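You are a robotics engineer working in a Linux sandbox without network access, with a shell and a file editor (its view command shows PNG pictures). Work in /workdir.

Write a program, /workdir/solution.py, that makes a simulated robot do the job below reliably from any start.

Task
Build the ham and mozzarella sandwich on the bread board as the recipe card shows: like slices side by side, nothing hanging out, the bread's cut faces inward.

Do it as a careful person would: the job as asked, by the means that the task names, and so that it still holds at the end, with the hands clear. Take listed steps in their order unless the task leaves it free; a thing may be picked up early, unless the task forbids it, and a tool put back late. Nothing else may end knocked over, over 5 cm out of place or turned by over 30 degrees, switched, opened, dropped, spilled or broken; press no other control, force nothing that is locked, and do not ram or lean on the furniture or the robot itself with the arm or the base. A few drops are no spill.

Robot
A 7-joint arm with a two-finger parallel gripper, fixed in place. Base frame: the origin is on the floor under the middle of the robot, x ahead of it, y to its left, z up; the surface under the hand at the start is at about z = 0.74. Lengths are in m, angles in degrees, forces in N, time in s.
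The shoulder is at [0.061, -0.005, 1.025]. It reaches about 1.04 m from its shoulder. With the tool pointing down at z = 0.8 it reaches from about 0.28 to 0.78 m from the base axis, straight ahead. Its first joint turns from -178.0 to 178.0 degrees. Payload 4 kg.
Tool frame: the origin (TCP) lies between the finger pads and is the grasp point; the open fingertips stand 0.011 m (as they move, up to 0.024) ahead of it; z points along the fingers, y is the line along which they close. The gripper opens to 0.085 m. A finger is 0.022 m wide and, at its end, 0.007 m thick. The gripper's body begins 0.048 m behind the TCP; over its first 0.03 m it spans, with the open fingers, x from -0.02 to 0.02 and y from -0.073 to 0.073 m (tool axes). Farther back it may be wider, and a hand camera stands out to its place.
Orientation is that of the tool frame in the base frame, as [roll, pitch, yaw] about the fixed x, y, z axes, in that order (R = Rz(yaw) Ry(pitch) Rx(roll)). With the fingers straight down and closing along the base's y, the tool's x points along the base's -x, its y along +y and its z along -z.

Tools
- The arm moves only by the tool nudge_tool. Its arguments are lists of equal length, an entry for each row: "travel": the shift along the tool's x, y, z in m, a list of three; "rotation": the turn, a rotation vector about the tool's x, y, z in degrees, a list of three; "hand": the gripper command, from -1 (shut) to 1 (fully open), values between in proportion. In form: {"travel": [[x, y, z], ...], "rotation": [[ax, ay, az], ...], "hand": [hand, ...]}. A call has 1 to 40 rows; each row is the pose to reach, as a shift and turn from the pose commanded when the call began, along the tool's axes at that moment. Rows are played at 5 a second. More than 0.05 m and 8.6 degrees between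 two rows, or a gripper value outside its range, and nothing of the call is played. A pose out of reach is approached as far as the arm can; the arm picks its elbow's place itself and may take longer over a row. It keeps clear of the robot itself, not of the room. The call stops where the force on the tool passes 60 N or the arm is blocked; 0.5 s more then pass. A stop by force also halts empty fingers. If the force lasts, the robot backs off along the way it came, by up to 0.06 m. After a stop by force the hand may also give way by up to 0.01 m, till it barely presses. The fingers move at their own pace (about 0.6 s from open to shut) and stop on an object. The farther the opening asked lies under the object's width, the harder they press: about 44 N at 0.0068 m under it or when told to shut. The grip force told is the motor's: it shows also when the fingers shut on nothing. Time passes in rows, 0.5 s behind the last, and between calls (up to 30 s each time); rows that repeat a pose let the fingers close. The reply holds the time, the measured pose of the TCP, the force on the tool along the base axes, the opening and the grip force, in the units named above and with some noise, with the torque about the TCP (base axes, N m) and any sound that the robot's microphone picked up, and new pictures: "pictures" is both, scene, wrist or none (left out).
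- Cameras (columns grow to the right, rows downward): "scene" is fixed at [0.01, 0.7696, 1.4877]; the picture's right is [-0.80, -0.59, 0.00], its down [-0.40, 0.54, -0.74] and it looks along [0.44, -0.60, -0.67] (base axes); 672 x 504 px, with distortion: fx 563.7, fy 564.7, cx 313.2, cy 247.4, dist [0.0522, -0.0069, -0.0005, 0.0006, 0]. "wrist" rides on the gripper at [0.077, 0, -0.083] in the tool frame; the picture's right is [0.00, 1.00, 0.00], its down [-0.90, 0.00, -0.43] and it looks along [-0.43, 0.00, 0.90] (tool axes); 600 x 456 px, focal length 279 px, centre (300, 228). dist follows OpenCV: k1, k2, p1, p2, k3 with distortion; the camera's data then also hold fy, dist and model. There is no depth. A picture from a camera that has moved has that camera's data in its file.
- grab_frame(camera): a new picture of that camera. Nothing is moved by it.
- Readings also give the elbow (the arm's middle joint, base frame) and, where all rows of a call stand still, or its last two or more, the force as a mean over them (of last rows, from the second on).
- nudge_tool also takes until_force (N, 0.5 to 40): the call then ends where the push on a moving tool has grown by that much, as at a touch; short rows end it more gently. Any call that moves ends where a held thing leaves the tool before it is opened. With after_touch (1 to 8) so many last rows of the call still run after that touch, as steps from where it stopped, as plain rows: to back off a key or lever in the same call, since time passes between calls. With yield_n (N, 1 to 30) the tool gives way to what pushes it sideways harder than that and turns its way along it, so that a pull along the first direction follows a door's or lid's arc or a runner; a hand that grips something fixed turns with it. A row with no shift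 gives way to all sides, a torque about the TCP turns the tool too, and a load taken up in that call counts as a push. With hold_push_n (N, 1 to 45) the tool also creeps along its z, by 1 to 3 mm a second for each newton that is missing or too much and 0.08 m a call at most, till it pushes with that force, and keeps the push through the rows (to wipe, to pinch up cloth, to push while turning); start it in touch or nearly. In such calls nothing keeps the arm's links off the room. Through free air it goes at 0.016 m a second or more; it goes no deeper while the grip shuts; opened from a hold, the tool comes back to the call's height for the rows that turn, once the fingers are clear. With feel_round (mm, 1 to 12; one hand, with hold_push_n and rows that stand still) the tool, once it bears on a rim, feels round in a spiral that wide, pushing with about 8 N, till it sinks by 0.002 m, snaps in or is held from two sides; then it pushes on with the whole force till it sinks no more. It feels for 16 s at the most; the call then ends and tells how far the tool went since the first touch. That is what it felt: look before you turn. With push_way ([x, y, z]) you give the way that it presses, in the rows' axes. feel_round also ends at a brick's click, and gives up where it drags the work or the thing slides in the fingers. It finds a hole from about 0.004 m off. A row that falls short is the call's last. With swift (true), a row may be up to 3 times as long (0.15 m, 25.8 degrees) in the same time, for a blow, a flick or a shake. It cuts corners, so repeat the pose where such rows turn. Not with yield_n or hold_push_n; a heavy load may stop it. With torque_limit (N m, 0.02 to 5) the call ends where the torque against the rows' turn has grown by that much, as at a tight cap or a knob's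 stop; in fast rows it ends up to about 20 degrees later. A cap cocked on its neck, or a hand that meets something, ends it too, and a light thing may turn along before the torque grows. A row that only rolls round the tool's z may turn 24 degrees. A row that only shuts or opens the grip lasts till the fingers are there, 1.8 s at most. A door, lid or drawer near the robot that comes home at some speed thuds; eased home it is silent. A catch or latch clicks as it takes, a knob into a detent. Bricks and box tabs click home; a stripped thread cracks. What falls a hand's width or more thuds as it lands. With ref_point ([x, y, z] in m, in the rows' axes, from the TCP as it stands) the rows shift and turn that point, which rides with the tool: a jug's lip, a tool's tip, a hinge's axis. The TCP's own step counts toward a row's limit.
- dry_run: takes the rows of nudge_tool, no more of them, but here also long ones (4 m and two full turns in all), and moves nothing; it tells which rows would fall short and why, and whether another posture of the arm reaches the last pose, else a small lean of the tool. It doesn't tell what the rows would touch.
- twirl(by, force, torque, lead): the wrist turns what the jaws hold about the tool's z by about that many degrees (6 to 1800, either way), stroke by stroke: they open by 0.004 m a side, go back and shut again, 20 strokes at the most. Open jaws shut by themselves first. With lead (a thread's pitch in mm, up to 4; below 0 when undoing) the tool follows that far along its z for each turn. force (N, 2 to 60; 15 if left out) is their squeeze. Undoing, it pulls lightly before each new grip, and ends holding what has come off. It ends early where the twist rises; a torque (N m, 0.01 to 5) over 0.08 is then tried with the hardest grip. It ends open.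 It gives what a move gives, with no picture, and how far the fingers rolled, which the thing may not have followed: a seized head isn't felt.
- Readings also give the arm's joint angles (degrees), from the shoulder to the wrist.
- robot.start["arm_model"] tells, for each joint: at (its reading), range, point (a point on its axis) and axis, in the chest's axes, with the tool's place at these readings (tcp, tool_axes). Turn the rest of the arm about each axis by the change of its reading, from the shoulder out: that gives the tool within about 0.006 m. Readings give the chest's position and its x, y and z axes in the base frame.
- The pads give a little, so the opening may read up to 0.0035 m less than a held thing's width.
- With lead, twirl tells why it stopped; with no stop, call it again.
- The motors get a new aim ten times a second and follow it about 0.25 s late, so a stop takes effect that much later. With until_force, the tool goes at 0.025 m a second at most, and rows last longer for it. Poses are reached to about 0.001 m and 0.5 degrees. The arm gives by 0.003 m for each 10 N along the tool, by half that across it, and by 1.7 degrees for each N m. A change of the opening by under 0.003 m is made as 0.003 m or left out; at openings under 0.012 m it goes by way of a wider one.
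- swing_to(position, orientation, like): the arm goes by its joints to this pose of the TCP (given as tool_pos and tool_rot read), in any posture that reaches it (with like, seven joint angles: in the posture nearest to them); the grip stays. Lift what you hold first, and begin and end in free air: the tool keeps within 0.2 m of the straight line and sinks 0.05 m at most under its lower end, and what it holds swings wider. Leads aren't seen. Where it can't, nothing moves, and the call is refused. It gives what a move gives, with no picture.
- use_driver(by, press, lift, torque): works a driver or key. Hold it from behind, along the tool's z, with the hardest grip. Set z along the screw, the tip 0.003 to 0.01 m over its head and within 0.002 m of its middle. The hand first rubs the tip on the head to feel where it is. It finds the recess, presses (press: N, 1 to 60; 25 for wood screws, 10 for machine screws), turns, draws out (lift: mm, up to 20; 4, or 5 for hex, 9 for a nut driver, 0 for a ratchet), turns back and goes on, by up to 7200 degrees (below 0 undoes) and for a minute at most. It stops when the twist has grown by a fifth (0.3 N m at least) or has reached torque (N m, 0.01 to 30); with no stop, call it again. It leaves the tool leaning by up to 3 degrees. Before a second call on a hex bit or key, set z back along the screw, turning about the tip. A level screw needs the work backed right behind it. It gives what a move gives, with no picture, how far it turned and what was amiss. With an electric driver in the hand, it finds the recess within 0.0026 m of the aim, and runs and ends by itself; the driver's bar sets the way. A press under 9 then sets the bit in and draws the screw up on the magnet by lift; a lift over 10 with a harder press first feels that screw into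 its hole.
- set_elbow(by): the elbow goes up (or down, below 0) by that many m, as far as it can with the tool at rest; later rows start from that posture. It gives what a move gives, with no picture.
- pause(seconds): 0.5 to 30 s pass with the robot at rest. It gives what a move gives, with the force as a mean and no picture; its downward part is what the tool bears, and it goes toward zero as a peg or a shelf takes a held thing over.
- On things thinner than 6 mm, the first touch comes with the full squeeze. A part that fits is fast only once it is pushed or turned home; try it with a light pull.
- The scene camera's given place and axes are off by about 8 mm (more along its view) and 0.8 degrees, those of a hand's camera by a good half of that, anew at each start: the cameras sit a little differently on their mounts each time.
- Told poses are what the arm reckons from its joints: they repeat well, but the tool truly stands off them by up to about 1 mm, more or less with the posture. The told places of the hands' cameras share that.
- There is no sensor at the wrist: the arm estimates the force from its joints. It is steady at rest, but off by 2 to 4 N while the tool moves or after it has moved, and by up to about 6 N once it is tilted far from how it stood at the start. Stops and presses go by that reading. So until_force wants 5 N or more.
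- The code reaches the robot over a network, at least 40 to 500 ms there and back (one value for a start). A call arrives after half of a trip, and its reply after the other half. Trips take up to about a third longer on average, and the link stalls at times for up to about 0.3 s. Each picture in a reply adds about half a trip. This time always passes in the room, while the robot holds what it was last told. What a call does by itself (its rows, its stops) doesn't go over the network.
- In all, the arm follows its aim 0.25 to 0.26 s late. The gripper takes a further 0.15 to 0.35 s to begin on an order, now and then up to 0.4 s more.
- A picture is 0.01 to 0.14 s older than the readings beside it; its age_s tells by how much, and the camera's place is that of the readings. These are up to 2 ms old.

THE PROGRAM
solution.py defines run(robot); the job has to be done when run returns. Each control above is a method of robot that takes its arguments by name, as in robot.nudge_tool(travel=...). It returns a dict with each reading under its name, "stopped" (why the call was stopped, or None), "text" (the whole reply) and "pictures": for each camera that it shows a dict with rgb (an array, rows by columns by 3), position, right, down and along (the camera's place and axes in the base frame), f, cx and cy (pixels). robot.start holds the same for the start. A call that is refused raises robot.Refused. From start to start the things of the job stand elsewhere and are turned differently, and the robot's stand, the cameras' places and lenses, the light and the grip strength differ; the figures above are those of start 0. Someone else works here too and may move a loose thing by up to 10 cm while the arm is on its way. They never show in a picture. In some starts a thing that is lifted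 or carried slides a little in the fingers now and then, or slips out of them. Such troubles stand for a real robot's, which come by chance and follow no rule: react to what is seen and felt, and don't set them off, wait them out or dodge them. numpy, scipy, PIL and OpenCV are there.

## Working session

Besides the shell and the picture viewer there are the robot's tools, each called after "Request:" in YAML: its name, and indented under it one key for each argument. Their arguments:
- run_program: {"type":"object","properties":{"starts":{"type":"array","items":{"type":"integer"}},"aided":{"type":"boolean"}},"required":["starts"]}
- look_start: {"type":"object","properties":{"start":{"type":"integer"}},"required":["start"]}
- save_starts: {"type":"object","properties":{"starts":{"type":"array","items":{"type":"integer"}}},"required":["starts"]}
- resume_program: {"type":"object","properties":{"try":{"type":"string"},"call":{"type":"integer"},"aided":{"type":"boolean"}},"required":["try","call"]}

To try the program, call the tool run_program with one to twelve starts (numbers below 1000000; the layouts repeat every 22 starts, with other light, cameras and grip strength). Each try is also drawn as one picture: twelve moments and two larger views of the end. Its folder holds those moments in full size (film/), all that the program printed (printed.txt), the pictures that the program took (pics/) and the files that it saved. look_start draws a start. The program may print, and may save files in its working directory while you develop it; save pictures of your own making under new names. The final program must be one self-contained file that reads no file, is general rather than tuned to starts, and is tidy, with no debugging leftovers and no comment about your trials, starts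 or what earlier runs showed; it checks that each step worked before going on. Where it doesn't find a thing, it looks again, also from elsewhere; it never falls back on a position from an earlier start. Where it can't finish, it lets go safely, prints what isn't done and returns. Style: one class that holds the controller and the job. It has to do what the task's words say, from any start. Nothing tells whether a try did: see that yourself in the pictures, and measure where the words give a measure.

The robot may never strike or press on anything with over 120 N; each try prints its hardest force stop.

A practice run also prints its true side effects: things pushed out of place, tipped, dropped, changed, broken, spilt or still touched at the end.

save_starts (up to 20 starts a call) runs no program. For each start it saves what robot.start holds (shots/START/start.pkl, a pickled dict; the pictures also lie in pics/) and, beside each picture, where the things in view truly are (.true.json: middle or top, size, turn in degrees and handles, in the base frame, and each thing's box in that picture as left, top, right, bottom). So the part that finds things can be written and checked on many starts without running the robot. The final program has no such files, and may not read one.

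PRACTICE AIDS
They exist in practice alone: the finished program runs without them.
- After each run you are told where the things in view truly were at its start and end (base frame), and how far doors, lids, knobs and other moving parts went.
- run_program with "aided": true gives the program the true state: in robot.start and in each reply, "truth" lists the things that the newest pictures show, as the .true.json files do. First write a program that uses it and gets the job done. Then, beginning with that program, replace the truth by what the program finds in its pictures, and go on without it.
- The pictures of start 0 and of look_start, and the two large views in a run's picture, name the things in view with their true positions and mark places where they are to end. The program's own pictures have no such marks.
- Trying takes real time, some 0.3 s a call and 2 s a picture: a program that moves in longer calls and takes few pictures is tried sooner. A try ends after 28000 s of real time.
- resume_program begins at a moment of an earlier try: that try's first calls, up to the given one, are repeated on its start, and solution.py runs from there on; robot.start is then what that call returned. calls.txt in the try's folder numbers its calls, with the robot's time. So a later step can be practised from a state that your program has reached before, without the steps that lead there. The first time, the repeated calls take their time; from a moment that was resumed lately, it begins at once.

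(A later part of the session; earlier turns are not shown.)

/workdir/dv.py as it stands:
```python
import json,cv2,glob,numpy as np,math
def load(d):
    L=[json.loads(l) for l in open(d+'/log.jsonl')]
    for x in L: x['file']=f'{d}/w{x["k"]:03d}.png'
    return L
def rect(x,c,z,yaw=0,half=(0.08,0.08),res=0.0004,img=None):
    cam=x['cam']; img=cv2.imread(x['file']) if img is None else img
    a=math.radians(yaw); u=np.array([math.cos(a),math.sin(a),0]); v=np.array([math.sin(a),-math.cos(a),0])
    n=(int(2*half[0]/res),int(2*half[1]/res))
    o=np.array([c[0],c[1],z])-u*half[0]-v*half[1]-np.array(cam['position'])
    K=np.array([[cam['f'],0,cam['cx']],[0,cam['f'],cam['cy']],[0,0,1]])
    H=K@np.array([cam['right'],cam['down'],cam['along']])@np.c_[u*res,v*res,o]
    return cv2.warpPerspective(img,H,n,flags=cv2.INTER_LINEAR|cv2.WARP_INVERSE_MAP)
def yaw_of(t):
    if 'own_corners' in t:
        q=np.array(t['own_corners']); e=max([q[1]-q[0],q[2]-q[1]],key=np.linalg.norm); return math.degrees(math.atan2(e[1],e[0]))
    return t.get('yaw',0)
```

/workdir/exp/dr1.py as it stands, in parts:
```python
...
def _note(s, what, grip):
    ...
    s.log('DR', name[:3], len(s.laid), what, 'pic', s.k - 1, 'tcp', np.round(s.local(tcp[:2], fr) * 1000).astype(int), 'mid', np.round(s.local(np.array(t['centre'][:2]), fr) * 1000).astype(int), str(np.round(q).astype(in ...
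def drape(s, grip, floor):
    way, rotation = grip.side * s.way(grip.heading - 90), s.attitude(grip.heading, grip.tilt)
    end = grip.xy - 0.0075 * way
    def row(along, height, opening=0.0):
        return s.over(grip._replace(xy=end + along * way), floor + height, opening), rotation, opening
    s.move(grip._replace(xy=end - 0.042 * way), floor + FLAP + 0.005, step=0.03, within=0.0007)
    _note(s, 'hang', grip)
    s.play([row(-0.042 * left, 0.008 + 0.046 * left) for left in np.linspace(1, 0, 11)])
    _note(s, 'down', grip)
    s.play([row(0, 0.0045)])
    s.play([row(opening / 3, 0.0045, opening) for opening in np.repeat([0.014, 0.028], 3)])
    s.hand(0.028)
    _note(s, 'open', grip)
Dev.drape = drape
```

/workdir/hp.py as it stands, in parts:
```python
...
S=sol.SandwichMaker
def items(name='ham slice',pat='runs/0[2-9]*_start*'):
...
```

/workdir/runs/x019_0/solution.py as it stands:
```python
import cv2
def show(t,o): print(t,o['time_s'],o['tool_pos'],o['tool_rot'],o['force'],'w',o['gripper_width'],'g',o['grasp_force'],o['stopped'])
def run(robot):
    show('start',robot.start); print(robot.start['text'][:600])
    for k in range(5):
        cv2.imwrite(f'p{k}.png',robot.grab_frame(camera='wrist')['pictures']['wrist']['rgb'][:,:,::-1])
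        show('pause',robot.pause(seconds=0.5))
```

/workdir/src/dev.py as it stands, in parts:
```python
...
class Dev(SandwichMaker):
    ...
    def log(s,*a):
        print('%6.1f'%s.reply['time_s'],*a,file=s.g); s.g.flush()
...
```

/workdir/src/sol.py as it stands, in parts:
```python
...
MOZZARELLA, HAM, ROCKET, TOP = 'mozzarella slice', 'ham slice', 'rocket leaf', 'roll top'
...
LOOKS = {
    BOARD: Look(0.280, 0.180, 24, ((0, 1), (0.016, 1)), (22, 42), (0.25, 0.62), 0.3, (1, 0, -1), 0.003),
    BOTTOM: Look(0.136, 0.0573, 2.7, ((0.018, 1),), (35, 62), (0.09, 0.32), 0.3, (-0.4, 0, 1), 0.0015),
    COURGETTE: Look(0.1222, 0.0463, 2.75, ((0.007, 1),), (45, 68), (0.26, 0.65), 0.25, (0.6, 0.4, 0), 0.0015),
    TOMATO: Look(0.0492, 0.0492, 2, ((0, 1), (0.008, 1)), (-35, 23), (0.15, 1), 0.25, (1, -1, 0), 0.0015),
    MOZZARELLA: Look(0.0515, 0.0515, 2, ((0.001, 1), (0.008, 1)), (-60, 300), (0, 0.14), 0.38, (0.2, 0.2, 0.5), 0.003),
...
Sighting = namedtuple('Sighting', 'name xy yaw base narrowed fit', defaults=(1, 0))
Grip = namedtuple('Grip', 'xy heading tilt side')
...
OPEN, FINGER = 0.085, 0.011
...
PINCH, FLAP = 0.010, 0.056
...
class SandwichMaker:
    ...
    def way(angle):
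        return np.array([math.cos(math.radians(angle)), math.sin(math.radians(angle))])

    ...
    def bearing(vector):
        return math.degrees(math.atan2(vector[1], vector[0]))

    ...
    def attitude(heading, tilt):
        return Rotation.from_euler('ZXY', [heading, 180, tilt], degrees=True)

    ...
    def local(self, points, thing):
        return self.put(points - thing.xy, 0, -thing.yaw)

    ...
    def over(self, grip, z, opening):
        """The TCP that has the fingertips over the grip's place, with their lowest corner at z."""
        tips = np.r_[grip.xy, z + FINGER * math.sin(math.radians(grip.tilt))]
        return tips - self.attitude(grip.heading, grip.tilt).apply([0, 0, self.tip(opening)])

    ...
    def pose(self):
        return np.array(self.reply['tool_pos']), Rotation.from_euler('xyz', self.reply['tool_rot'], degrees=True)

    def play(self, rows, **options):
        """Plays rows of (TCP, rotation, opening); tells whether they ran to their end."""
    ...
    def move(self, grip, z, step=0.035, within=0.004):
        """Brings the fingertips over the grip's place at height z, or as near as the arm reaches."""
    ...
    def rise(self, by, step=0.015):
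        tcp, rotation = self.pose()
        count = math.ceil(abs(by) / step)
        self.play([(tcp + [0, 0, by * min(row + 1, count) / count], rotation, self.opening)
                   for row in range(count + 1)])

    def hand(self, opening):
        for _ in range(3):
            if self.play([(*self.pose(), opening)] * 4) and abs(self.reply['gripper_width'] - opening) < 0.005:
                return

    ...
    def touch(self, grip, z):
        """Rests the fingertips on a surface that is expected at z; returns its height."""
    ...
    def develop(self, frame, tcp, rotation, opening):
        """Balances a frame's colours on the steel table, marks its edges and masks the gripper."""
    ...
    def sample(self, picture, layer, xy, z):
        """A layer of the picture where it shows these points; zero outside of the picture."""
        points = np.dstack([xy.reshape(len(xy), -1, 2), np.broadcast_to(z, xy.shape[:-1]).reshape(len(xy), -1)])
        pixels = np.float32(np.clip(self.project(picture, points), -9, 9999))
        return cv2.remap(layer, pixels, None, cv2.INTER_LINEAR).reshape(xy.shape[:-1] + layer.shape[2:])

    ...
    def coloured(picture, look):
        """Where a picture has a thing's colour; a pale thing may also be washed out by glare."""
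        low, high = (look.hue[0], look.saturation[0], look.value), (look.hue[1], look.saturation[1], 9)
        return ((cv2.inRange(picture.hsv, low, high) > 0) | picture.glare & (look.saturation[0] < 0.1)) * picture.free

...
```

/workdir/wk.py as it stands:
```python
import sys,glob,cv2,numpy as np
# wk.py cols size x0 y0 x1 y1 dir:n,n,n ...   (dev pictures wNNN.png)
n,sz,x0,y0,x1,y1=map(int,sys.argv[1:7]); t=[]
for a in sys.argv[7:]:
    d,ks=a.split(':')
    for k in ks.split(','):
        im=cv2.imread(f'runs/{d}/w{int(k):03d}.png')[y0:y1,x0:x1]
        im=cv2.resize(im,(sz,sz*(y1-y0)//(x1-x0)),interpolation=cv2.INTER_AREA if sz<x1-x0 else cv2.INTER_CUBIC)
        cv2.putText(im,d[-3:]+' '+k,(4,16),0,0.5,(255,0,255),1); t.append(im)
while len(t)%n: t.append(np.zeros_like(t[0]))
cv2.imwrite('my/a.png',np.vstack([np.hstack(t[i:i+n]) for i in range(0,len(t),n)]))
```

```bash
cd /workdir
cat > wing.py <<'E'
from hp import *
import types
out=[]
for d,x,q,tip,R in items('ham slice'):
    im=cv2.imread(f"{d}/w{x['k']:03d}.png")[:,:,::-1]
    r=types.SimpleNamespace(start={}); s=S(r); s.mount=np.array(x['mount'])
    c0=json.loads(open(d+'/log.jsonl').readline()); f0=dict(c0['cam'],rgb=cv2.imread(d+'/w000.png')[:,:,::-1])
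    s.develop(f0,np.array(c0['tool'][0]),Ro.from_euler('xyz',c0['tool'][1],degrees=True),0.085)
    p=s.develop(dict(x['cam'],rgb=im),np.array(x['tool'][0]),R,x['tool'][2])
    # side: the pinched end's corners lie to that side of the jaws
    side=np.sign(q[:2,1].mean()-q[2:,1].mean())
    col=s.coloured(p,sol.LOOKS[sol.HAM])
    X,Y=np.meshgrid(np.arange(0.012,0.05,0.0005),np.arange(-0.025,0.025,0.0005))
    P=tip+R.apply(np.c_[X.ravel(),Y.ravel()*side,0*X.ravel()])
    m=s.sample(p,col,P[:,:2].reshape(X.shape+(2,)),tip[2])>0.5
    area=(m&(Y>0.006)&(Y<0.018)&(X>0.024)&(X<0.036)).sum()/4
    e=q[:2][np.argmax(q[:2,0])]
    out.append((area,d[5:],x['k'],q[2:,2].mean(),e[0],e[1]*side,e[2]))
out.sort(reverse=True)
for o in out[:22]: print('%.0f %s %d hem %.0f corner %.0f %.0f %.0f'%o)
print(len(out),np.percentile([o[0] for o in out],[25,50,75]))
print([ '%.0f %s %d'%o[:3] for o in out if o[3]<47])
E
python3 wing.py
for s in 104 100 101; do grep -n "" runs/043_start$s/calls.txt | awk -v s=$s '{t=$2} (s==104&&t>305&&t<306.5)||(s==100&&t>464&&t<466.5)||(s==101&&t>379.5&&t<381)' | tr '\n' ';'; echo; done; grep "roc 8 hang" runs/043_start10[01]/dev.txt | cut -c1-60; grep "set_down" runs/043_start10[014]/dev.txt | grep -E "ham|rocket" | cut -c1-140
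```

```text
137 020_start4 66 hem 51 corner 25 9 1
35 043_start104 54 hem 44 corner 25 13 6
28 043_start104 53 hem 43 corner 25 13 6
20 043_start100 63 hem 51 corner 19 11 1
20 031_start6 55 hem 43 corner 26 10 7
20 031_start6 56 hem 44 corner 23 12 6
20 020_start4 62 hem 44 corner 26 11 3
14 041_start12 60 hem 51 corner 25 11 -5
14 031_start12 73 hem 51 corner 25 11 -4
13 020_start4 61 hem 44 corner 27 9 5
12 031_start15 53 hem 52 corner 27 8 1
12 030_start14 62 hem 51 corner 23 10 -0
12 035_start17 54 hem 51 corner 20 11 -1
11 041_start12 59 hem 51 corner 26 10 -4
11 035_start15 59 hem 51 corner 26 10 -5
11 035_start20 56 hem 50 corner 25 10 -0
10 043_start105 76 hem 52 corner 24 9 -2
10 043_start100 62 hem 51 corner 23 9 -1
10 041_start12 54 hem 51 corner 23 10 -2
10 030_start14 61 hem 51 corner 24 9 -1
9 035_start20 55 hem 51 corner 23 12 -1
9 041_start19 55 hem 50 corner 25 9 -3
158 [0.5  2.5  5.75]
['35 043_start104 54', '28 043_start104 53', '20 031_start6 55', '20 031_start6 56', '20 020_start4 62', '13 020_start4 61', '3 020_start4 81', '0 020_start4 80']
224:224 305.9 s nudge_tool;225:225 306.1 s grab_frame;
287:287 465.3 s nudge_tool;288:288 465.6 s grab_frame;
295:295 379.6 s nudge_tool;296:296 380.5 s nudge_tool;297:297 380.6 s grab_frame;
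runs/043_start100/dev.txt: 465.3 DR roc 8 hang pic 73 tcp [-
runs/043_start101/dev.txt: 380.5 DR roc 8 hang pic 73 tcp [-
runs/043_start100/dev.txt: 364.1 set_down > (ham slice, <G [0.4504 0.1582] h -98 t 0 s 1>, 0.7975)
runs/043_start100/dev.txt: 367.3   pic 55 _note<drape<set_down ham slice
runs/043_start100/dev.txt: 370.9   pic 56 _note<drape<set_down ham slice
runs/043_start100/dev.txt: 376.1   pic 57 _note<drape<set_down ham slice
runs/043_start100/dev.txt: 414.6 set_down > (ham slice, <G [0.5058 0.1501] h 82 t 0 s -1>, 0.7975)
runs/043_start100/dev.txt: 417.4   pic 64 _note<drape<set_down ham slice
runs/043_start100/dev.txt: 420.9   pic 65 _note<drape<set_down ham slice
runs/043_start100/dev.txt: 426.2   pic 66 _note<drape<set_down ham slice
runs/043_start100/dev.txt: 463.3 set_down > (rocket leaf, <G [0.4486 0.1585] h -98 t 0 s 1>, 0.7995)
runs/043_start100/dev.txt: 465.3   pic 73 _note<drape<set_down rocket leaf
runs/043_start100/dev.txt: 468.8   pic 74 _note<drape<set_down rocket leaf
runs/043_start100/dev.txt: 474.0   pic 75 _note<drape<set_down rocket leaf
runs/043_start100/dev.txt: 512.5 set_down > (rocket leaf, <G [0.5119 0.1492] h 82 t 0 s -1>, 0.7995)
runs/043_start100/dev.txt: 515.3   pic 82 _note<drape<set_down rocket leaf
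runs/043_start100/dev.txt: 518.8   pic 83 _note<drape<set_down rocket leaf
runs/043_start100/dev.txt: 524.0   pic 84 _note<drape<set_down rocket leaf
runs/043_start101/dev.txt: 303.6 set_down > (ham slice, <G [0.4593 0.1861] h 69 t 0 s -1>, 0.7976)
runs/043_start101/dev.txt: 304.9   pic 55 _note<drape<set_down ham slice
runs/043_start101/dev.txt: 307.7   pic 56 _note<drape<set_down ham slice
runs/043_start101/dev.txt: 311.7   pic 57 _note<drape<set_down ham slice
runs/043_start101/dev.txt: 340.0 set_down > (ham slice, <G [0.5117 0.1663] h 69 t 0 s -1>, 0.7976)
runs/043_start101/dev.txt: 343.0   pic 64 _note<drape<set_down ham slice
runs/043_start101/dev.txt: 345.9   pic 65 _note<drape<set_down ham slice
runs/043_start101/dev.txt: 349.9   pic 66 _note<drape<set_down ham slice
runs/043_start101/dev.txt: 378.3 set_down > (rocket leaf, <G [0.4576 0.1867] h 69 t 0 s -1>, 0.7996)
runs/043_start101/dev.txt: 380.5   pic 73 _note<drape<set_down rocket leaf
runs/043_start101/dev.txt: 383.4   pic 74 _note<drape<set_down rocket leaf
runs/043_start101/dev.txt: 387.4   pic 75 _note<drape<set_down rocket leaf
runs/043_start101/dev.txt: 417.6 set_down > (rocket leaf, <G [0.5175 0.1641] h 69 t 0 s -1>, 0.7996)
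runs/043_start101/dev.txt: 420.6   pic 82 _note<drape<set_down rocket leaf
runs/043_start101/dev.txt: 423.4   pic 83 _note<drape<set_down rocket leaf
runs/043_start101/dev.txt: 427.4   pic 84 _note<drape<set_down rocket leaf
runs/043_start104/dev.txt: 304.5 set_down > (ham slice, <G [0.6103 0.1533] h 80 t 0 s -1>, 0.7973)
runs/043_start104/dev.txt: 305.9   pic 55 _note<drape<set_down ham slice
runs/043_start104/dev.txt: 309.0   pic 56 _note<drape<set_down ham slice
runs/043_start104/dev.txt: 313.4   pic 57 _note<drape<set_down ham slice
runs/043_start104/dev.txt: 350.7 set_down > (ham slice, <G [ 0.7186 -0.0785] h 3 t 0 s -1>, 0.7457)
runs/043_start104/dev.txt: 353.1   pic 65 _note<drape<set_down ham slice
runs/043_start104/dev.txt: 356.2   pic 66 _note<drape<set_down ham slice
runs/043_start104/dev.txt: 360.5   pic 67 _note<drape<set_down ham slice
```

```bash
cd /workdir; cat > exp/dr2.py <<'E'

def run(robot):
    s = SandwichMaker(robot); s.opening = 0.0
    tcp, R = s.pose(); heading = s.bearing(R.apply([1, 0, 0])); way = SIDE * s.way(heading - 90)
    floor = tcp[2] - s.tip(0) - 0.061; end = tcp[:2] + 0.042 * way
    grip = Grip(end, heading, 0, SIDE); fr = Sighting(HAM, end - 0.0185 * way, s.bearing(way), 0)
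    def note(what):
        T = robot.grab_frame(camera='wrist')['truth']; o = []
        for t in T:
            q = s.local(np.array(t['centre'][:2]), fr) * 1000
            if t['name'][:3] in ('moz', 'ham', 'roc') and -25 < q[0] < 60 and abs(q[1]) < 40:
                u = '%s(%.0f,%.0f)' % (t['name'][:3], *q)
                if t['name'][:3] == WHAT:
                    c = np.array(t['own_corners']); c = np.c_[s.local(c[:, :2], fr), c[:, 2] - floor] * 1000
                    u += str(np.round(c[np.argsort(c[:, 0])]).astype(int).tolist()).replace(' ', '') + ' %.2f' % t['lies_open']
                o.append(u)
        print(what, ' '.join(o))
    def row(along, height, opening=0.0):
        return s.over(grip._replace(xy=end + along * way), floor + height, opening), R, opening
    note('hang')
    s.play([row(-0.042 * left + SHIFT * (1 - left), H + (0.054 - H) * left) for left in np.linspace(1, 0, 11)])
    note('down')
    s.play([row(SHIFT + opening * RATIO, H, opening) for opening in np.repeat([0.014, 0.028], 3)])
    s.hand(0.028); s.rise(0.04); s.hand(OPEN)
    note('done')
E
cat > x.sh <<'E'
#!/bin/sh
# x.sh file 'python assignments'
cd /workdir; (cat src/sol.py; echo; echo "$2"; cat exp/$1.py) > solution.py
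E
chmod +x x.sh; ./x.sh dr2 "WHAT='ham';SIDE=-1;H=0.014;RATIO=1/3;SHIFT=-0.004"
```

```text
(no output)
```

Request:
resume_program:
  try: "043_start104"
  call: 224
  aided: true

```text
start 104: the program ran to its end; ended at 316 s after 8 calls; force stops 0; side effects: none; picture: runs/044_start104/film.png
truly, at the start (base frame, m): roll bottom middle [0.534, 0.455, 0.753], turned -102.0 degrees; courgette slice middle [0.7, 0.419, 0.747], turned -102.0 degrees; tomato slice middle [0.571, -0.112, 0.748], turned -38.0 degrees; tomato slice middle [0.575, -0.22, 0.748], turned 12.0 degrees; mozzarella slice middle [0.643, -0.109, 0.749]; mozzarella slice middle [0.648, -0.217, 0.749]; ham slice middle [0.721, -0.106, 0.745], its own corners [[0.692, -0.075, 0.745], [0.695, -0.139, 0.745], [0.75, -0.137, 0.745], [0.747, -0.072, 0.745]], 100% lying open; ham slice middle [0.725, -0.214, 0.745], its own corners [[0.696, -0.182, 0.745], [0.699, -0.247, 0.745], [0.754, -0.244, 0.745], [0.752, -0.18, 0.745]], 100% lying open; rocket leaf middle [0.791, -0.103, 0.745], its own corners [[0.777, -0.079, 0.745], [0.779, -0.128, 0.745], [0.805, -0.127, 0.745], [0.803, -0.077, 0.745]], 100% lying open; rocket leaf middle [0.795, -0.211, 0.745], its own corners [[0.781, -0.186, 0.746], [0.783, -0.235, 0.746], [0.809, -0.234, 0.746], [0.807, -0.185, 0.746]], 100% lying open; roll top middle [0.617, 0.437, 0.756], turned -102.0 degrees; bread board middle [0.666, 0.143, 0.748], turned 170.0 degrees; blue platter middle [0.637, 0.433, 0.745], turned -102.0 degrees
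truly, at the end (base frame, m): roll bottom middle [0.665, 0.143, 0.765], turned 170.0 degrees; courgette slice middle [0.664, 0.143, 0.778], turned 171.0 degrees; tomato slice middle [0.635, 0.147, 0.785], turned -36.0 degrees; tomato slice middle [0.693, 0.138, 0.785], turned 26.0 degrees; mozzarella slice middle [0.636, 0.149, 0.794]; mozzarella slice middle [0.694, 0.139, 0.794]; ham slice middle [0.721, -0.106, 0.745], its own corners [[0.692, -0.075, 0.745], [0.695, -0.139, 0.745], [0.75, -0.137, 0.745], [0.747, -0.072, 0.745]], 100% lying open; ham slice middle [0.633, 0.149, 0.804], its own corners [[0.603, 0.128, 0.804], [0.654, 0.116, 0.796], [0.666, 0.169, 0.797], [0.613, 0.179, 0.801]], 85% lying open; rocket leaf middle [0.791, -0.103, 0.745], its own corners [[0.777, -0.079, 0.745], [0.779, -0.128, 0.745], [0.805, -0.127, 0.745], [0.803, -0.077, 0.745]], 100% lying open; rocket leaf middle [0.795, -0.211, 0.745], its own corners [[0.781, -0.186, 0.746], [0.783, -0.235, 0.746], [0.809, -0.234, 0.746], [0.807, -0.185, 0.746]], 100% lying open; roll top middle [0.617, 0.437, 0.756], turned -102.0 degrees; bread board middle [0.666, 0.143, 0.748], turned 170.0 degrees; blue platter middle [0.637, 0.433, 0.745], turned -102.0 degrees; blue platter middle [0.686, -0.161, 0.745], turned -88.0 degrees; recipe card middle [1.002, 0.208, 0.873], turned -92.0 degrees
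hang moz(-0,-1) ham(-23,-0)[[-28,-29,17],[-23,26,17],[-12,24,55],[-10,-25,54]] 0.23
down moz(-0,-1) ham(1,-1)[[-28,-26,0],[-23,28,1],[26,-26,7],[27,21,8]] 0.83
done moz(-0,-1) ham(3,-0)[[-26,-25,0],[-23,29,-1],[28,-26,4],[29,26,7]] 0.85
```

```bash
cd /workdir
awk '$2>293 && $2<298.5' runs/043_start104/calls.txt
cat > exp/dr3.py <<'E'

def run(robot):
    s = SandwichMaker(robot); s.opening = 0.0; k = [0]
    tcp, R = s.pose(); heading = s.bearing(R.apply([1, 0, 0])); way = SIDE * s.way(heading - 90)
    def note(what):
        o = robot.grab_frame(camera='wrist'); cv2.imwrite('w%03d.png' % k[0], o['pictures']['wrist']['rgb'][:, :, ::-1]); k[0] += 1
        p = s.pose()[0]; fr = Sighting(HAM, p[:2], s.bearing(way), 0)
        t = min((t for t in o['truth'] if t['name'] == HAM), key=lambda t: np.linalg.norm(t['centre'][:2] - p[:2]))
        c = np.array(t['own_corners']); c = np.c_[s.local(c[:, :2], fr), c[:, 2] - 0.744] * 1000
        print(what, 'w', s.reply['gripper_width'], 'tips %.1f' % ((p[2] - s.tip(s.opening) - 0.744) * 1000), str(np.round(c[np.argsort(c[:, 0] + c[:, 2])]).astype(int).tolist()).replace(' ', ''), t['lies_open'])
        return np.array(t['centre'][:2]), np.array(t['own_corners'])
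    note('closed')
    s.rise(0.004); note('up')
    g = Grip(s.pose()[0][:2], heading, 0, SIDE); floor = 0.744
    def row(along, height, opening=0.0):
        return s.over(g._replace(xy=g.xy + along * way), floor + height, opening), R, opening
    s.play([row(opening / 3, 0.0045, opening) for opening in np.repeat([0.014, 0.028], 3)])
    s.hand(0.028); s.rise(0.03); mid, c = note('released')
    for side in SIDES:
        g2 = Grip(mid + side * 0.026 * s.way(heading - 90), heading, 0, side); way = side * s.way(heading - 90)
        s.move(g2, 0.775, within=0.001); fl = s.touch(g2, 0.7438); s.rise(-0.0025); s.hand(0); note('closed again')
        s.move(g2, 0.744 + 0.07, step=0.015); note('hanging')
        s.drape(g2, fl); s.rise(0.03); mid, c = note('laid')
E
./x.sh dr3 "SIDE=-1;SIDES=[1,-1,-1]"
```

```text
216 293.7 s nudge_tool
217 295.7 s nudge_tool
218 297.8 s nudge_tool
219 297.9 s grab_frame
```

Request:
resume_program:
  try: "043_start104"
  call: 217
  aided: true

```text
start 104: the program ran to its end; ended at 369 s after 62 calls; force stops 0; side effects: none; picture: runs/045_start104/film.png
truly, at the start (base frame, m): roll bottom middle [0.534, 0.455, 0.753], turned -102.0 degrees; courgette slice middle [0.7, 0.419, 0.747], turned -102.0 degrees; tomato slice middle [0.571, -0.112, 0.748], turned -38.0 degrees; tomato slice middle [0.575, -0.22, 0.748], turned 12.0 degrees; mozzarella slice middle [0.643, -0.109, 0.749]; mozzarella slice middle [0.648, -0.217, 0.749]; ham slice middle [0.721, -0.106, 0.745], its own corners [[0.692, -0.075, 0.745], [0.695, -0.139, 0.745], [0.75, -0.137, 0.745], [0.747, -0.072, 0.745]], 100% lying open; ham slice middle [0.725, -0.214, 0.745], its own corners [[0.696, -0.182, 0.745], [0.699, -0.247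, 0.745], [0.754, -0.244, 0.745], [0.752, -0.18, 0.745]], 100% lying open; rocket leaf middle [0.791, -0.103, 0.745], its own corners [[0.777, -0.079, 0.745], [0.779, -0.128, 0.745], [0.805, -0.127, 0.745], [0.803, -0.077, 0.745]], 100% lying open; rocket leaf middle [0.795, -0.211, 0.745], its own corners [[0.781, -0.186, 0.746], [0.783, -0.235, 0.746], [0.809, -0.234, 0.746], [0.807, -0.185, 0.746]], 100% lying open; roll top middle [0.617, 0.437, 0.756], turned -102.0 degrees; bread board middle [0.666, 0.143, 0.748], turned 170.0 degrees; blue platter middle [0.637, 0.433, 0.745], turned -102.0 degrees
truly, at the end (base frame, m): roll bottom middle [0.665, 0.143, 0.765], turned 170.0 degrees; courgette slice middle [0.664, 0.143, 0.778], turned 171.0 degrees; tomato slice middle [0.636, 0.147, 0.785], turned -36.0 degrees; tomato slice middle [0.693, 0.138, 0.785], turned 26.0 degrees; mozzarella slice middle [0.636, 0.149, 0.794]; mozzarella slice middle [0.694, 0.139, 0.794]; ham slice middle [0.721, -0.106, 0.745], its own corners [[0.692, -0.075, 0.745], [0.695, -0.139, 0.745], [0.75, -0.137, 0.745], [0.747, -0.072, 0.745]], 100% lying open; ham slice middle [0.724, -0.184, 0.748], its own corners [[0.695, -0.184, 0.745], [0.706, -0.216, 0.749], [0.757, -0.202, 0.748], [0.749, -0.171, 0.745]], 79% lying open; rocket leaf middle [0.791, -0.103, 0.745], its own corners [[0.777, -0.079, 0.745], [0.779, -0.128, 0.745], [0.805, -0.127, 0.745], [0.803, -0.077, 0.745]], 100% lying open; rocket leaf middle [0.795, -0.211, 0.745], its own corners [[0.781, -0.186, 0.746], [0.783, -0.235, 0.746], [0.809, -0.234, 0.746], [0.807, -0.185, 0.746]], 100% lying open; roll top middle [0.617, 0.437, 0.756], turned -102.0 degrees; bread board middle [0.666, 0.143, 0.748], turned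 170.0 degrees; blue platter middle [0.686, -0.161, 0.745], turned -88.0 degrees
closed w 0.0027 tips 2.6 [[-44,26,1],[-43,-29,1],[11,26,1],[12,-26,1]] 0.92
up w 0.0027 tips 3.2 [[-44,25,1],[-44,-29,1],[10,25,1],[10,-28,1]] 0.91
released w 0.0275 tips 34.4 [[-52,27,1],[-52,-28,1],[10,-28,1],[10,28,1]] 1.0
closed again w 0.0027 tips 2.2 [[-49,28,1],[-49,-27,1],[8,-24,5],[11,23,5]] 0.91
hanging w 0.0027 tips 67.0 [[7,-30,22],[9,26,20],[8,-24,69],[9,24,71]] 0.25
laid w 0.0275 tips 36.4 [[-31,-28,1],[-29,29,1],[3,27,3],[1,-26,6]] 0.76
closed again w 0.0 tips 3.4 [[-44,21,5],[-39,-31,5],[-10,29,1],[-7,-28,1]] 0.79
hanging w 0.0 tips 69.5 [[-45,21,6],[-36,-32,4],[-13,29,1],[-5,-26,1]] 0.79
laid w 0.0279 tips 38.3 [[-47,20,6],[-38,-33,4],[-15,28,1],[-7,-27,1]] 0.79
closed again w 0.0 tips 3.9 [[-46,20,6],[-37,-31,4],[-14,30,1],[-6,-26,1]] 0.78
hanging w 0.0 tips 70.2 [[-48,20,5],[-37,-31,4],[-15,29,1],[-5,-25,1]] 0.79
laid w 0.0279 tips 37.4 [[-49,19,5],[-38,-32,4],[-17,29,1],[-7,-26,1]] 0.79
```

```bash
cd /workdir; python3 wk.py 6 250 160 120 440 400 045_start104:0,1,2,3,4,5,6,7,8,9,10,11
```

```text
(no output)
```

View /workdir/my/a.png

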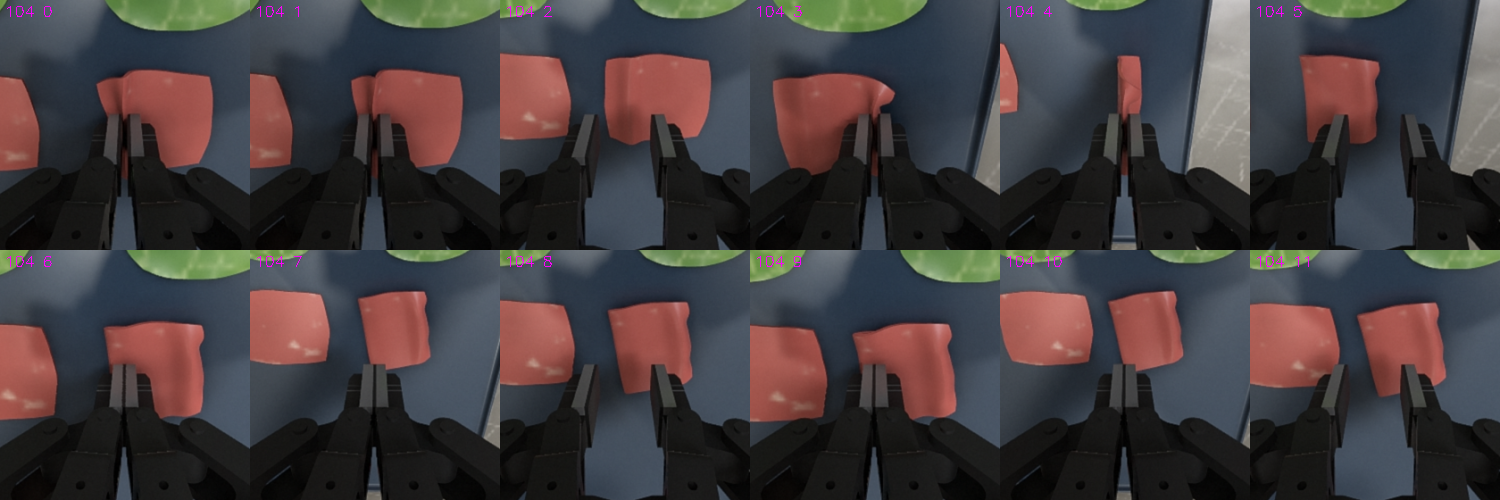

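```bash
cd /workdir
python3 - <<'E'
s=open('exp/dr1.py').read()
a=s.index('def drape')
s=s[:a]+'''def drape(s, grip, floor):
    way, rotation = grip.side * s.way(grip.heading - 90), s.attitude(grip.heading, grip.tilt)
    end = grip.xy - 0.0115 * way
    def row(along, height, opening=0.0):
        return s.over(grip._replace(xy=end + along * way), floor + height, opening), rotation, opening
    s.move(grip._replace(xy=end - 0.038 * way), floor + FLAP + 0.005, step=0.03, within=0.0007)
    s.play([row(-0.038 * left, 0.014 + 0.040 * left) for left in np.linspace(1, 0, 11)])
    _note(s, 'down', grip)
    s.play([row(opening / 3, 0.014, opening) for opening in np.repeat([0.014, 0.028], 3)])
    s.hand(0.028)
    _note(s, 'open', grip)
Dev.drape = drape
'''
open('exp/dr5.py','w').write(s)
E
cat src/sol.py src/dev.py exp/dr5.py > solution.py; python3 -c "import solution"
cat > fin.py <<'E'
import sys,glob,math,numpy as np
from dv import load
# final pose of each sheet in the roll's frame (last time seen), overhang of corners over the roll's outline
a=np.linspace(0,2*np.pi,2000);r=np.c_[np.cos(a),np.sin(a)];h=np.array([.072,.030]);o=r/((np.abs(r/h)**2.7).sum(1,keepdims=True))**(1/2.7)
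for d in sorted(glob.glob('runs/'+sys.argv[1]+'_start*')):
    last={}; roll=None
    for x in load(d):
        roll=next((t for t in x['truth'] if t['name']=='roll bottom'),roll)
        if roll is None: continue
        y=math.radians(roll['yaw']); M=np.array([[math.cos(y),math.sin(y)],[-math.sin(y),math.cos(y)]])
        for t in x['truth']:
            q=M@(np.array(t['centre'][:2])-roll['centre'][:2])
            if t['name'][:3] in('moz','ham','roc') and np.abs(q[0])<.07 and abs(q[1])<.04 and .785<t['centre'][2]<.812:
                u='%s(%.0f,%.0f'%(t['name'][:3],*(q*1e3))
                if 'own_corners' in t:
                    c=np.array(t['own_corners']); p=(c[:,:2]-roll['centre'][:2])@M.T; e=max([p[1]-p[0]+p[2]-p[3],p[2]-p[1]+p[3]-p[0]],key=np.linalg.norm)
                    out=max(np.linalg.norm(o-k,axis=1).min()*(1 if (np.abs(k/h)**2.7).sum()>1 else -1) for k in p)
                    u+=' a%.0f o%.0f %.0f%%'%((math.degrees(math.atan2(e[1],e[0]))+90)%180-90,out*1e3,t['lies_open']*100)
                last[t['name'][:3],q[0]>0]=u+')'
    print(d[14:],' '.join(last[k] for k in sorted(last)))
E
python3 fin.py 043; python3 fin.py 041
```

```text
100 ham(-30,-0 a-2 o6 100%) ham(38,-4 a-3 o12 100%) moz(-28,-1) moz(35,-0) roc(-37,-1 a-4 o-6 100%) roc(38,-11 a35 o6 100%)
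101 ham(-30,2 a-0 o7 100%) ham(38,2 a-4 o9 100%) moz(-30,2) moz(34,2) roc(-28,-1 a3 o-9 100%) roc(36,1 a-1 o-6 100%)
104 ham(33,-1 a89 o2 83%) moz(-22,-2) moz(30,-1)
105 ham(-28,2 a-5 o9 100%) ham(32,1 a-2 o7 98%) moz(-30,-2) moz(31,-0) roc(-32,5 a-11 o-1 100%) roc(44,-1 a10 o0 100%)
107 ham(-29,0 a-2 o6 100%) ham(28,-1 a-1 o7 100%) moz(-34,2) moz(28,-1) roc(-37,4 a21 o-5 100%) roc(35,-2 a-5 o-5 100%)
109 ham(-29,-2 a-4 o6 100%) ham(29,-5 a-7 o12 100%) moz(-30,-1) moz(31,-1) roc(-38,7 a30 o1 100%) roc(37,-6 a-14 o1 100%)
1 ham(-29,4 a-2 o8 99%) ham(36,-2 a-0 o10 100%) moz(-27,-0) moz(31,2) roc(-38,5 a-2 o-4 100%) roc(34,1 a0 o-8 100%)
12 ham(-33,-2 a1 o9 100%) ham(35,3 a-1 o9 99%) moz(-28,2) moz(30,2) roc(-32,-4 a4 o-4 100%) roc(42,-5 a36 o0 100%)
15 ham(-32,-2 a-1 o8 99%) ham(33,-1 a-1 o9 100%) moz(-28,-2) moz(31,-1) roc(-33,-2 a-9 o-8 100%) roc(40,1 a-1 o-4 100%)
18 ham(-29,4 a-3 o9 96%) ham(34,-3 a-3 o10 100%) moz(-28,1) moz(32,1) roc(-31,1 a-5 o-13 100%) roc(33,1 a-3 o-8 100%)
19 ham(-32,-1 a-2 o7 99%) ham(38,-1 a-1 o10 100%) moz(-32,0) moz(30,-1) roc(-36,2 a12 o-7 100%) roc(29,2 a6 o-7 100%)
4 ham(-33,3 a1 o8 100%) ham(34,4 a1 o11 100%) moz(-32,1) moz(30,0) roc(-39,2 a2 o-5 100%) roc(34,1 a1 o-7 100%)
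```

Request:
run_program:
  starts: [100,101,104,105,109,6]
  aided: true

```text
start 100: the program ran to its end; ended at 601 s after 373 calls; force stops 0; side effects: none; picture: runs/046_start100/film.png
truly, at the start (base frame, m): roll bottom middle [0.369, 0.488, 0.753], turned -90.0 degrees; courgette slice middle [0.539, 0.488, 0.747], turned -90.0 degrees; tomato slice middle [0.426, -0.1, 0.748], turned -37.0 degrees; tomato slice middle [0.431, -0.208, 0.748], turned 13.0 degrees; mozzarella slice middle [0.498, -0.096, 0.749]; mozzarella slice middle [0.503, -0.205, 0.749]; ham slice middle [0.576, -0.093, 0.745], its own corners [[0.547, -0.062, 0.745], [0.55, -0.126, 0.745], [0.605, -0.124, 0.745], [0.602, -0.059, 0.745]], 100% lying open; ham slice middle [0.58, -0.201, 0.745], its own corners [[0.551, -0.17, 0.745], [0.554, -0.234, 0.745], [0.609, -0.232, 0.745], [0.607, -0.167, 0.745]], 100% lying open; rocket leaf middle [0.646, -0.09, 0.745], its own corners [[0.632, -0.066, 0.745], [0.634, -0.115, 0.745], [0.66, -0.114, 0.745], [0.658, -0.065, 0.745]], 100% lying open; rocket leaf middle [0.65, -0.198, 0.745], its own corners [[0.636, -0.174, 0.746], [0.639, -0.223, 0.746], [0.664, -0.222, 0.746], [0.662, -0.173, 0.746]], 100% lying open; roll top middle [0.454, 0.488, 0.756], turned -90.0 degrees; bread board middle [0.505, 0.148, 0.748], turned 172.0 degrees; blue platter middle [0.541, -0.149, 0.745], turned -87.0 degrees
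truly, at the end (base frame, m): roll bottom middle [0.504, 0.15, 0.765], turned 172.0 degrees; courgette slice middle [0.504, 0.15, 0.778], turned 172.0 degrees; tomato slice middle [0.473, 0.155, 0.785], turned -74.0 degrees; tomato slice middle [0.534, 0.147, 0.785], turned 34.0 degrees; mozzarella slice middle [0.474, 0.154, 0.794]; ham slice middle [0.474, 0.157, 0.797], its own corners [[0.507, 0.179, 0.792], [0.448, 0.187, 0.794], [0.439, 0.135, 0.794], [0.501, 0.125, 0.795]], 99% lying open; ham slice middle [0.536, 0.146, 0.798], its own corners [[0.5, 0.123, 0.799], [0.563, 0.114, 0.795], [0.571, 0.168, 0.795], [0.509, 0.177, 0.793]], 100% lying open; rocket leaf middle [0.543, 0.146, 0.801], its own corners [[0.516, 0.139, 0.803], [0.563, 0.127, 0.802], [0.57, 0.152, 0.8], [0.522, 0.164, 0.802]], 100% lying open; roll top middle [0.502, 0.153, 0.816], turned 172.0 degrees; bread board middle [0.505, 0.148, 0.748], turned 172.0 degrees; recipe card middle [0.829, 0.232, 0.873], turned -94.0 degrees; blue platter middle [0.541, -0.149, 0.745], turned -87.0 degrees; blue platter middle [0.474, 0.488, 0.745], turned -90.0 degrees
The sandwich is built.

start 101: the program ran to its end; ended at 456 s after 356 calls; force stops 0; side effects: none; picture: runs/046_start101/film.png
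truly, at the start (base frame, m): roll bottom middle [0.409, 0.464, 0.753], turned -92.0 degrees; courgette slice middle [0.579, 0.457, 0.747], turned -92.0 degrees; tomato slice middle [0.398, -0.086, 0.748], turned -47.0 degrees; tomato slice middle [0.386, -0.193, 0.748], turned 3.0 degrees; mozzarella slice middle [0.47, -0.094, 0.749]; mozzarella slice middle [0.458, -0.201, 0.749]; ham slice middle [0.547, -0.103, 0.745], its own corners [[0.523, -0.068, 0.745], [0.516, -0.131, 0.745], [0.571, -0.138, 0.745], [0.579, -0.074, 0.745]], 100% lying open; ham slice middle [0.535, -0.21, 0.745], its own corners [[0.51, -0.175, 0.745], [0.504, -0.239, 0.745], [0.558, -0.245, 0.745], [0.566, -0.181, 0.745]], 100% lying open; rocket leaf middle [0.616, -0.111, 0.745], its own corners [[0.606, -0.085, 0.745], [0.601, -0.134, 0.745], [0.627, -0.137, 0.745], [0.632, -0.088, 0.745]], 100% lying open; rocket leaf middle [0.604, -0.218, 0.745], its own corners [[0.594, -0.192, 0.746], [0.589, -0.241, 0.746], [0.614, -0.244, 0.746], [0.62, -0.195, 0.746]], 100% lying open; roll top middle [0.494, 0.46, 0.756], turned -92.0 degrees; bread board middle [0.509, 0.17, 0.748], turned 159.0 degrees; blue platter middle [0.514, 0.46, 0.745], turned -92.0 degrees; recipe card middle [0.818, 0.142, 0.873], turned -97.0 degrees
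truly, at the end (base frame, m): roll bottom middle [0.511, 0.168, 0.765], turned 159.0 degrees; courgette slice middle [0.512, 0.167, 0.778], turned 159.0 degrees; tomato slice middle [0.482, 0.178, 0.785], turned -38.0 degrees; tomato slice middle [0.537, 0.157, 0.785], turned 13.0 degrees; mozzarella slice middle [0.538, 0.157, 0.794]; ham slice middle [0.482, 0.178, 0.797], its own corners [[0.444, 0.163, 0.793], [0.501, 0.142, 0.794], [0.52, 0.194, 0.794], [0.463, 0.213, 0.793]], 100% lying open; ham slice middle [0.543, 0.156, 0.798], its own corners [[0.504, 0.14, 0.795], [0.564, 0.12, 0.794], [0.581, 0.172, 0.794], [0.521, 0.193, 0.795]], 100% lying open; roll top middle [0.512, 0.166, 0.815], turned 159.0 degrees; bread board middle [0.509, 0.17, 0.748], turned 159.0 degrees; recipe card middle [0.818, 0.142, 0.873], turned -97.0 degrees; blue platter middle [0.514, 0.46, 0.745], turned -92.0 degrees; blue platter middle [0.504, -0.152, 0.745], turned -97.0 degrees
The sandwich is built.

start 104: the program ran to its end; ended at 542 s after 399 calls; force stops 0; side effects: none; picture: runs/046_start104/film.png
truly, at the start (base frame, m): roll bottom middle [0.534, 0.455, 0.753], turned -102.0 degrees; courgette slice middle [0.7, 0.419, 0.747], turned -102.0 degrees; tomato slice middle [0.571, -0.112, 0.748], turned -38.0 degrees; tomato slice middle [0.575, -0.22, 0.748], turned 12.0 degrees; mozzarella slice middle [0.643, -0.109, 0.749]; mozzarella slice middle [0.648, -0.217, 0.749]; ham slice middle [0.721, -0.106, 0.745], its own corners [[0.692, -0.075, 0.745], [0.695, -0.139, 0.745], [0.75, -0.137, 0.745], [0.747, -0.072, 0.745]], 100% lying open; ham slice middle [0.725, -0.214, 0.745], its own corners [[0.696, -0.182, 0.745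], [0.699, -0.247, 0.745], [0.754, -0.244, 0.745], [0.752, -0.18, 0.745]], 100% lying open; rocket leaf middle [0.791, -0.103, 0.745], its own corners [[0.777, -0.079, 0.745], [0.779, -0.128, 0.745], [0.805, -0.127, 0.745], [0.803, -0.077, 0.745]], 100% lying open; rocket leaf middle [0.795, -0.211, 0.745], its own corners [[0.781, -0.186, 0.746], [0.783, -0.235, 0.746], [0.809, -0.234, 0.746], [0.807, -0.185, 0.746]], 100% lying open; roll top middle [0.617, 0.437, 0.756], turned -102.0 degrees; bread board middle [0.666, 0.143, 0.748], turned 170.0 degrees; blue platter middle [0.637, 0.433, 0.745], turned -102.0 degrees
truly, at the end (base frame, m): roll bottom middle [0.666, 0.143, 0.765], turned 170.0 degrees; courgette slice middle [0.664, 0.142, 0.778], turned 170.0 degrees; tomato slice middle [0.636, 0.147, 0.785], turned -36.0 degrees; tomato slice middle [0.692, 0.138, 0.785], turned 26.0 degrees; ham slice middle [0.695, 0.138, 0.799], its own corners [[0.659, 0.118, 0.796], [0.72, 0.105, 0.796], [0.732, 0.159, 0.795], [0.669, 0.171, 0.8]], 100% lying open; ham slice middle [0.637, 0.148, 0.797], its own corners [[0.602, 0.127, 0.795], [0.661, 0.116, 0.791], [0.672, 0.169, 0.793], [0.612, 0.181, 0.793]], 100% lying open; roll top middle [0.665, 0.142, 0.815], turned 170.0 degrees; bread board middle [0.666, 0.143, 0.748], turned 170.0 degrees; blue platter middle [0.686, -0.161, 0.745], turned -88.0 degrees; blue platter middle [0.637, 0.433, 0.745], turned -102.0 degrees
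The sandwich is built.

start 105: the program ran to its end; ended at 497 s after 385 calls; force stops 0; side effects: none; picture: runs/046_start105/film.png
truly, at the start (base frame, m): roll bottom middle [0.469, 0.55, 0.753], turned -100.0 degrees; courgette slice middle [0.636, 0.521, 0.747], turned -100.0 degrees; tomato slice middle [0.455, -0.013, 0.748], turned -42.0 degrees; tomato slice middle [0.451, -0.121, 0.748], turned 8.0 degrees; mozzarella slice middle [0.527, -0.016, 0.749]; mozzarella slice middle [0.523, -0.124, 0.749]; ham slice middle [0.605, -0.02, 0.745], its own corners [[0.579, 0.014, 0.745], [0.576, -0.05, 0.745], [0.632, -0.053, 0.745], [0.634, 0.012, 0.745]], 100% lying open; ham slice middle [0.601, -0.127, 0.745], its own corners [[0.574, -0.094, 0.745], [0.572, -0.158, 0.745], [0.626, -0.16, 0.745], [0.63, -0.096, 0.745]], 100% lying open; rocket leaf middle [0.675, -0.022, 0.745], its own corners [[0.663, 0.002, 0.745], [0.661, -0.046, 0.745], [0.687, -0.048, 0.745], [0.689, 0.002, 0.745]], 100% lying open; rocket leaf middle [0.67, -0.13, 0.745], its own corners [[0.658, -0.105, 0.746], [0.657, -0.154, 0.746], [0.682, -0.155, 0.746], [0.685, -0.106, 0.746]], 100% lying open; roll top middle [0.552, 0.536, 0.756], turned -100.0 degrees; bread board middle [0.515, 0.231, 0.748], turned 171.0 degrees; blue platter middle [0.566, -0.072, 0.745], turned -92.0 degrees
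truly, at the end (base frame, m): roll bottom middle [0.515, 0.228, 0.765], turned 171.0 degrees; courgette slice middle [0.516, 0.227, 0.778], turned 171.0 degrees; ham slice middle [0.55, 0.223, 0.798], its own corners [[0.586, 0.244, 0.793], [0.525, 0.255, 0.793], [0.516, 0.202, 0.794], [0.576, 0.19, 0.793]], 100% lying open; ham slice middle [0.482, 0.231, 0.796], its own corners [[0.45, 0.205, 0.789], [0.509, 0.201, 0.797], [0.514, 0.256, 0.797], [0.464, 0.259, 0.782]], 93% lying open; roll top middle [0.514, 0.228, 0.815], turned 170.0 degrees; bread board middle [0.515, 0.231, 0.748], turned 171.0 degrees; blue platter middle [0.566, -0.072, 0.745], turned -92.0 degrees; blue platter middle [0.572, 0.532, 0.745], turned -100.0 degrees
The sandwich is built.

start 109: the program ran to its end; ended at 524 s after 357 calls; force stops 0; side effects: none; picture: runs/046_start109/film.png
truly, at the start (base frame, m): roll bottom middle [0.398, 0.498, 0.753], turned -78.0 degrees; courgette slice middle [0.564, 0.533, 0.747], turned -78.0 degrees; tomato slice middle [0.418, -0.028, 0.748], turned -56.0 degrees; tomato slice middle [0.388, -0.132, 0.748], turned -6.0 degrees; mozzarella slice middle [0.487, -0.047, 0.749]; mozzarella slice middle [0.458, -0.151, 0.749]; ham slice middle [0.562, -0.069, 0.745], its own corners [[0.544, -0.03, 0.745], [0.527, -0.092, 0.745], [0.58, -0.107, 0.745], [0.598, -0.045, 0.745]], 100% lying open; ham slice middle [0.533, -0.172, 0.745], its own corners [[0.515, -0.133, 0.745], [0.498, -0.196, 0.745], [0.55, -0.21, 0.745], [0.569, -0.149, 0.745]], 100% lying open; rocket leaf middle [0.629, -0.088, 0.745], its own corners [[0.624, -0.061, 0.745], [0.611, -0.107, 0.745], [0.635, -0.115, 0.745], [0.649, -0.067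, 0.745]], 100% lying open; rocket leaf middle [0.6, -0.191, 0.745], its own corners [[0.594, -0.164, 0.746], [0.581, -0.211, 0.746], [0.606, -0.218, 0.746], [0.62, -0.171, 0.746]], 100% lying open; roll top middle [0.481, 0.515, 0.756], turned -78.0 degrees; bread board middle [0.526, 0.216, 0.748], turned 20.0 degrees; blue platter middle [0.501, 0.519, 0.745], turned -78.0 degrees; blue platter middle [0.512, -0.11, 0.745], turned -106.0 degrees; recipe card middle [0.829, 0.191, 0.873], turned -84.0 degrees
truly, at the end (base frame, m): roll bottom middle [0.525, 0.217, 0.765], turned -160.0 degrees; courgette slice middle [0.523, 0.218, 0.778], turned -160.0 degrees; tomato slice middle [0.553, 0.228, 0.785], turned -17.0 degrees; tomato slice middle [0.497, 0.208, 0.785], turned 35.0 degrees; ham slice middle [0.549, 0.225, 0.797], its own corners [[0.531, 0.188, 0.791], [0.586, 0.213, 0.795], [0.568, 0.262, 0.8], [0.511, 0.239, 0.789]], 100% lying open; ham slice middle [0.495, 0.208, 0.798], its own corners [[0.519, 0.243, 0.8], [0.458, 0.226, 0.793], [0.472, 0.173, 0.795], [0.533, 0.191, 0.796]], 100% lying open; rocket leaf middle [0.568, 0.217, 0.803], its own corners [[0.578, 0.193, 0.799], [0.58, 0.236, 0.804], [0.559, 0.24, 0.814], [0.552, 0.196, 0.8]], 100% lying open; rocket leaf middle [0.6, -0.192, 0.745], its own corners [[0.594, -0.164, 0.746], [0.581, -0.211, 0.746], [0.606, -0.218, 0.746], [0.62, -0.171, 0.746]], 100% lying open; roll top middle [0.481, 0.515, 0.756], turned -78.0 degrees; bread board middle [0.526, 0.216, 0.748], turned 20.0 degrees; recipe card middle [0.829, 0.191, 0.873], turned -84.0 degrees; blue platter middle [0.512, -0.11, 0.745], turned -106.0 degrees; blue platter middle [0.501, 0.519, 0.745], turned -78.0 degrees
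Stopped: the rocket leaf will not come to lie on its seat. Not laid: rocket leaf, rocket leaf, roll top.

start 6: the program ran to its end; ended at 506 s after 396 calls; force stops 0; side effects: none; picture: runs/046_start6/film.png
truly, at the start (base frame, m): roll bottom middle [0.523, 0.554, 0.753], turned -98.0 degrees; courgette slice middle [0.692, 0.53, 0.747], turned -98.0 degrees; tomato slice middle [0.468, -0.014, 0.748], turned -35.0 degrees; tomato slice middle [0.477, -0.122, 0.748], turned 15.0 degrees; mozzarella slice middle [0.54, -0.008, 0.749]; mozzarella slice middle [0.549, -0.116, 0.749]; ham slice middle [0.617, -0.002, 0.745], its own corners [[0.587, 0.028, 0.745], [0.593, -0.036, 0.745], [0.648, -0.032, 0.745], [0.643, 0.033, 0.745]], 100% lying open; ham slice middle [0.626, -0.11, 0.745], its own corners [[0.595, -0.079, 0.745], [0.602, -0.144, 0.745], [0.656, -0.139, 0.745], [0.652, -0.075, 0.745]], 100% lying open; rocket leaf middle [0.687, 0.004, 0.745], its own corners [[0.672, 0.027, 0.745], [0.676, -0.022, 0.745], [0.702, -0.02, 0.745], [0.698, 0.03, 0.745]], 100% lying open; rocket leaf middle [0.696, -0.104, 0.745], its own corners [[0.681, -0.08, 0.746], [0.685, -0.129, 0.746], [0.711, -0.127, 0.746], [0.707, -0.078, 0.746]], 100% lying open; roll top middle [0.607, 0.542, 0.756], turned -98.0 degrees; bread board middle [0.617, 0.224, 0.748], turned 165.0 degrees; blue platter middle [0.585, -0.059, 0.745], turned -85.0 degrees
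truly, at the end (base frame, m): roll bottom middle [0.618, 0.225, 0.765], turned 165.0 degrees; courgette slice middle [0.617, 0.225, 0.778], turned 165.0 degrees; tomato slice middle [0.589, 0.233, 0.785], turned -33.0 degrees; tomato slice middle [0.645, 0.218, 0.785], turned -3.0 degrees; ham slice middle [0.652, 0.218, 0.798], its own corners [[0.688, 0.238, 0.792], [0.627, 0.252, 0.797], [0.615, 0.199, 0.797], [0.676, 0.184, 0.794]], 100% lying open; ham slice middle [0.591, 0.23, 0.797], its own corners [[0.554, 0.211, 0.796], [0.614, 0.197, 0.791], [0.627, 0.249, 0.791], [0.568, 0.264, 0.795]], 100% lying open; roll top middle [0.619, 0.224, 0.816], turned 165.0 degrees; bread board middle [0.617, 0.224, 0.748], turned 165.0 degrees; blue platter middle [0.585, -0.059, 0.745], turned -85.0 degrees
The sandwich is built.
```

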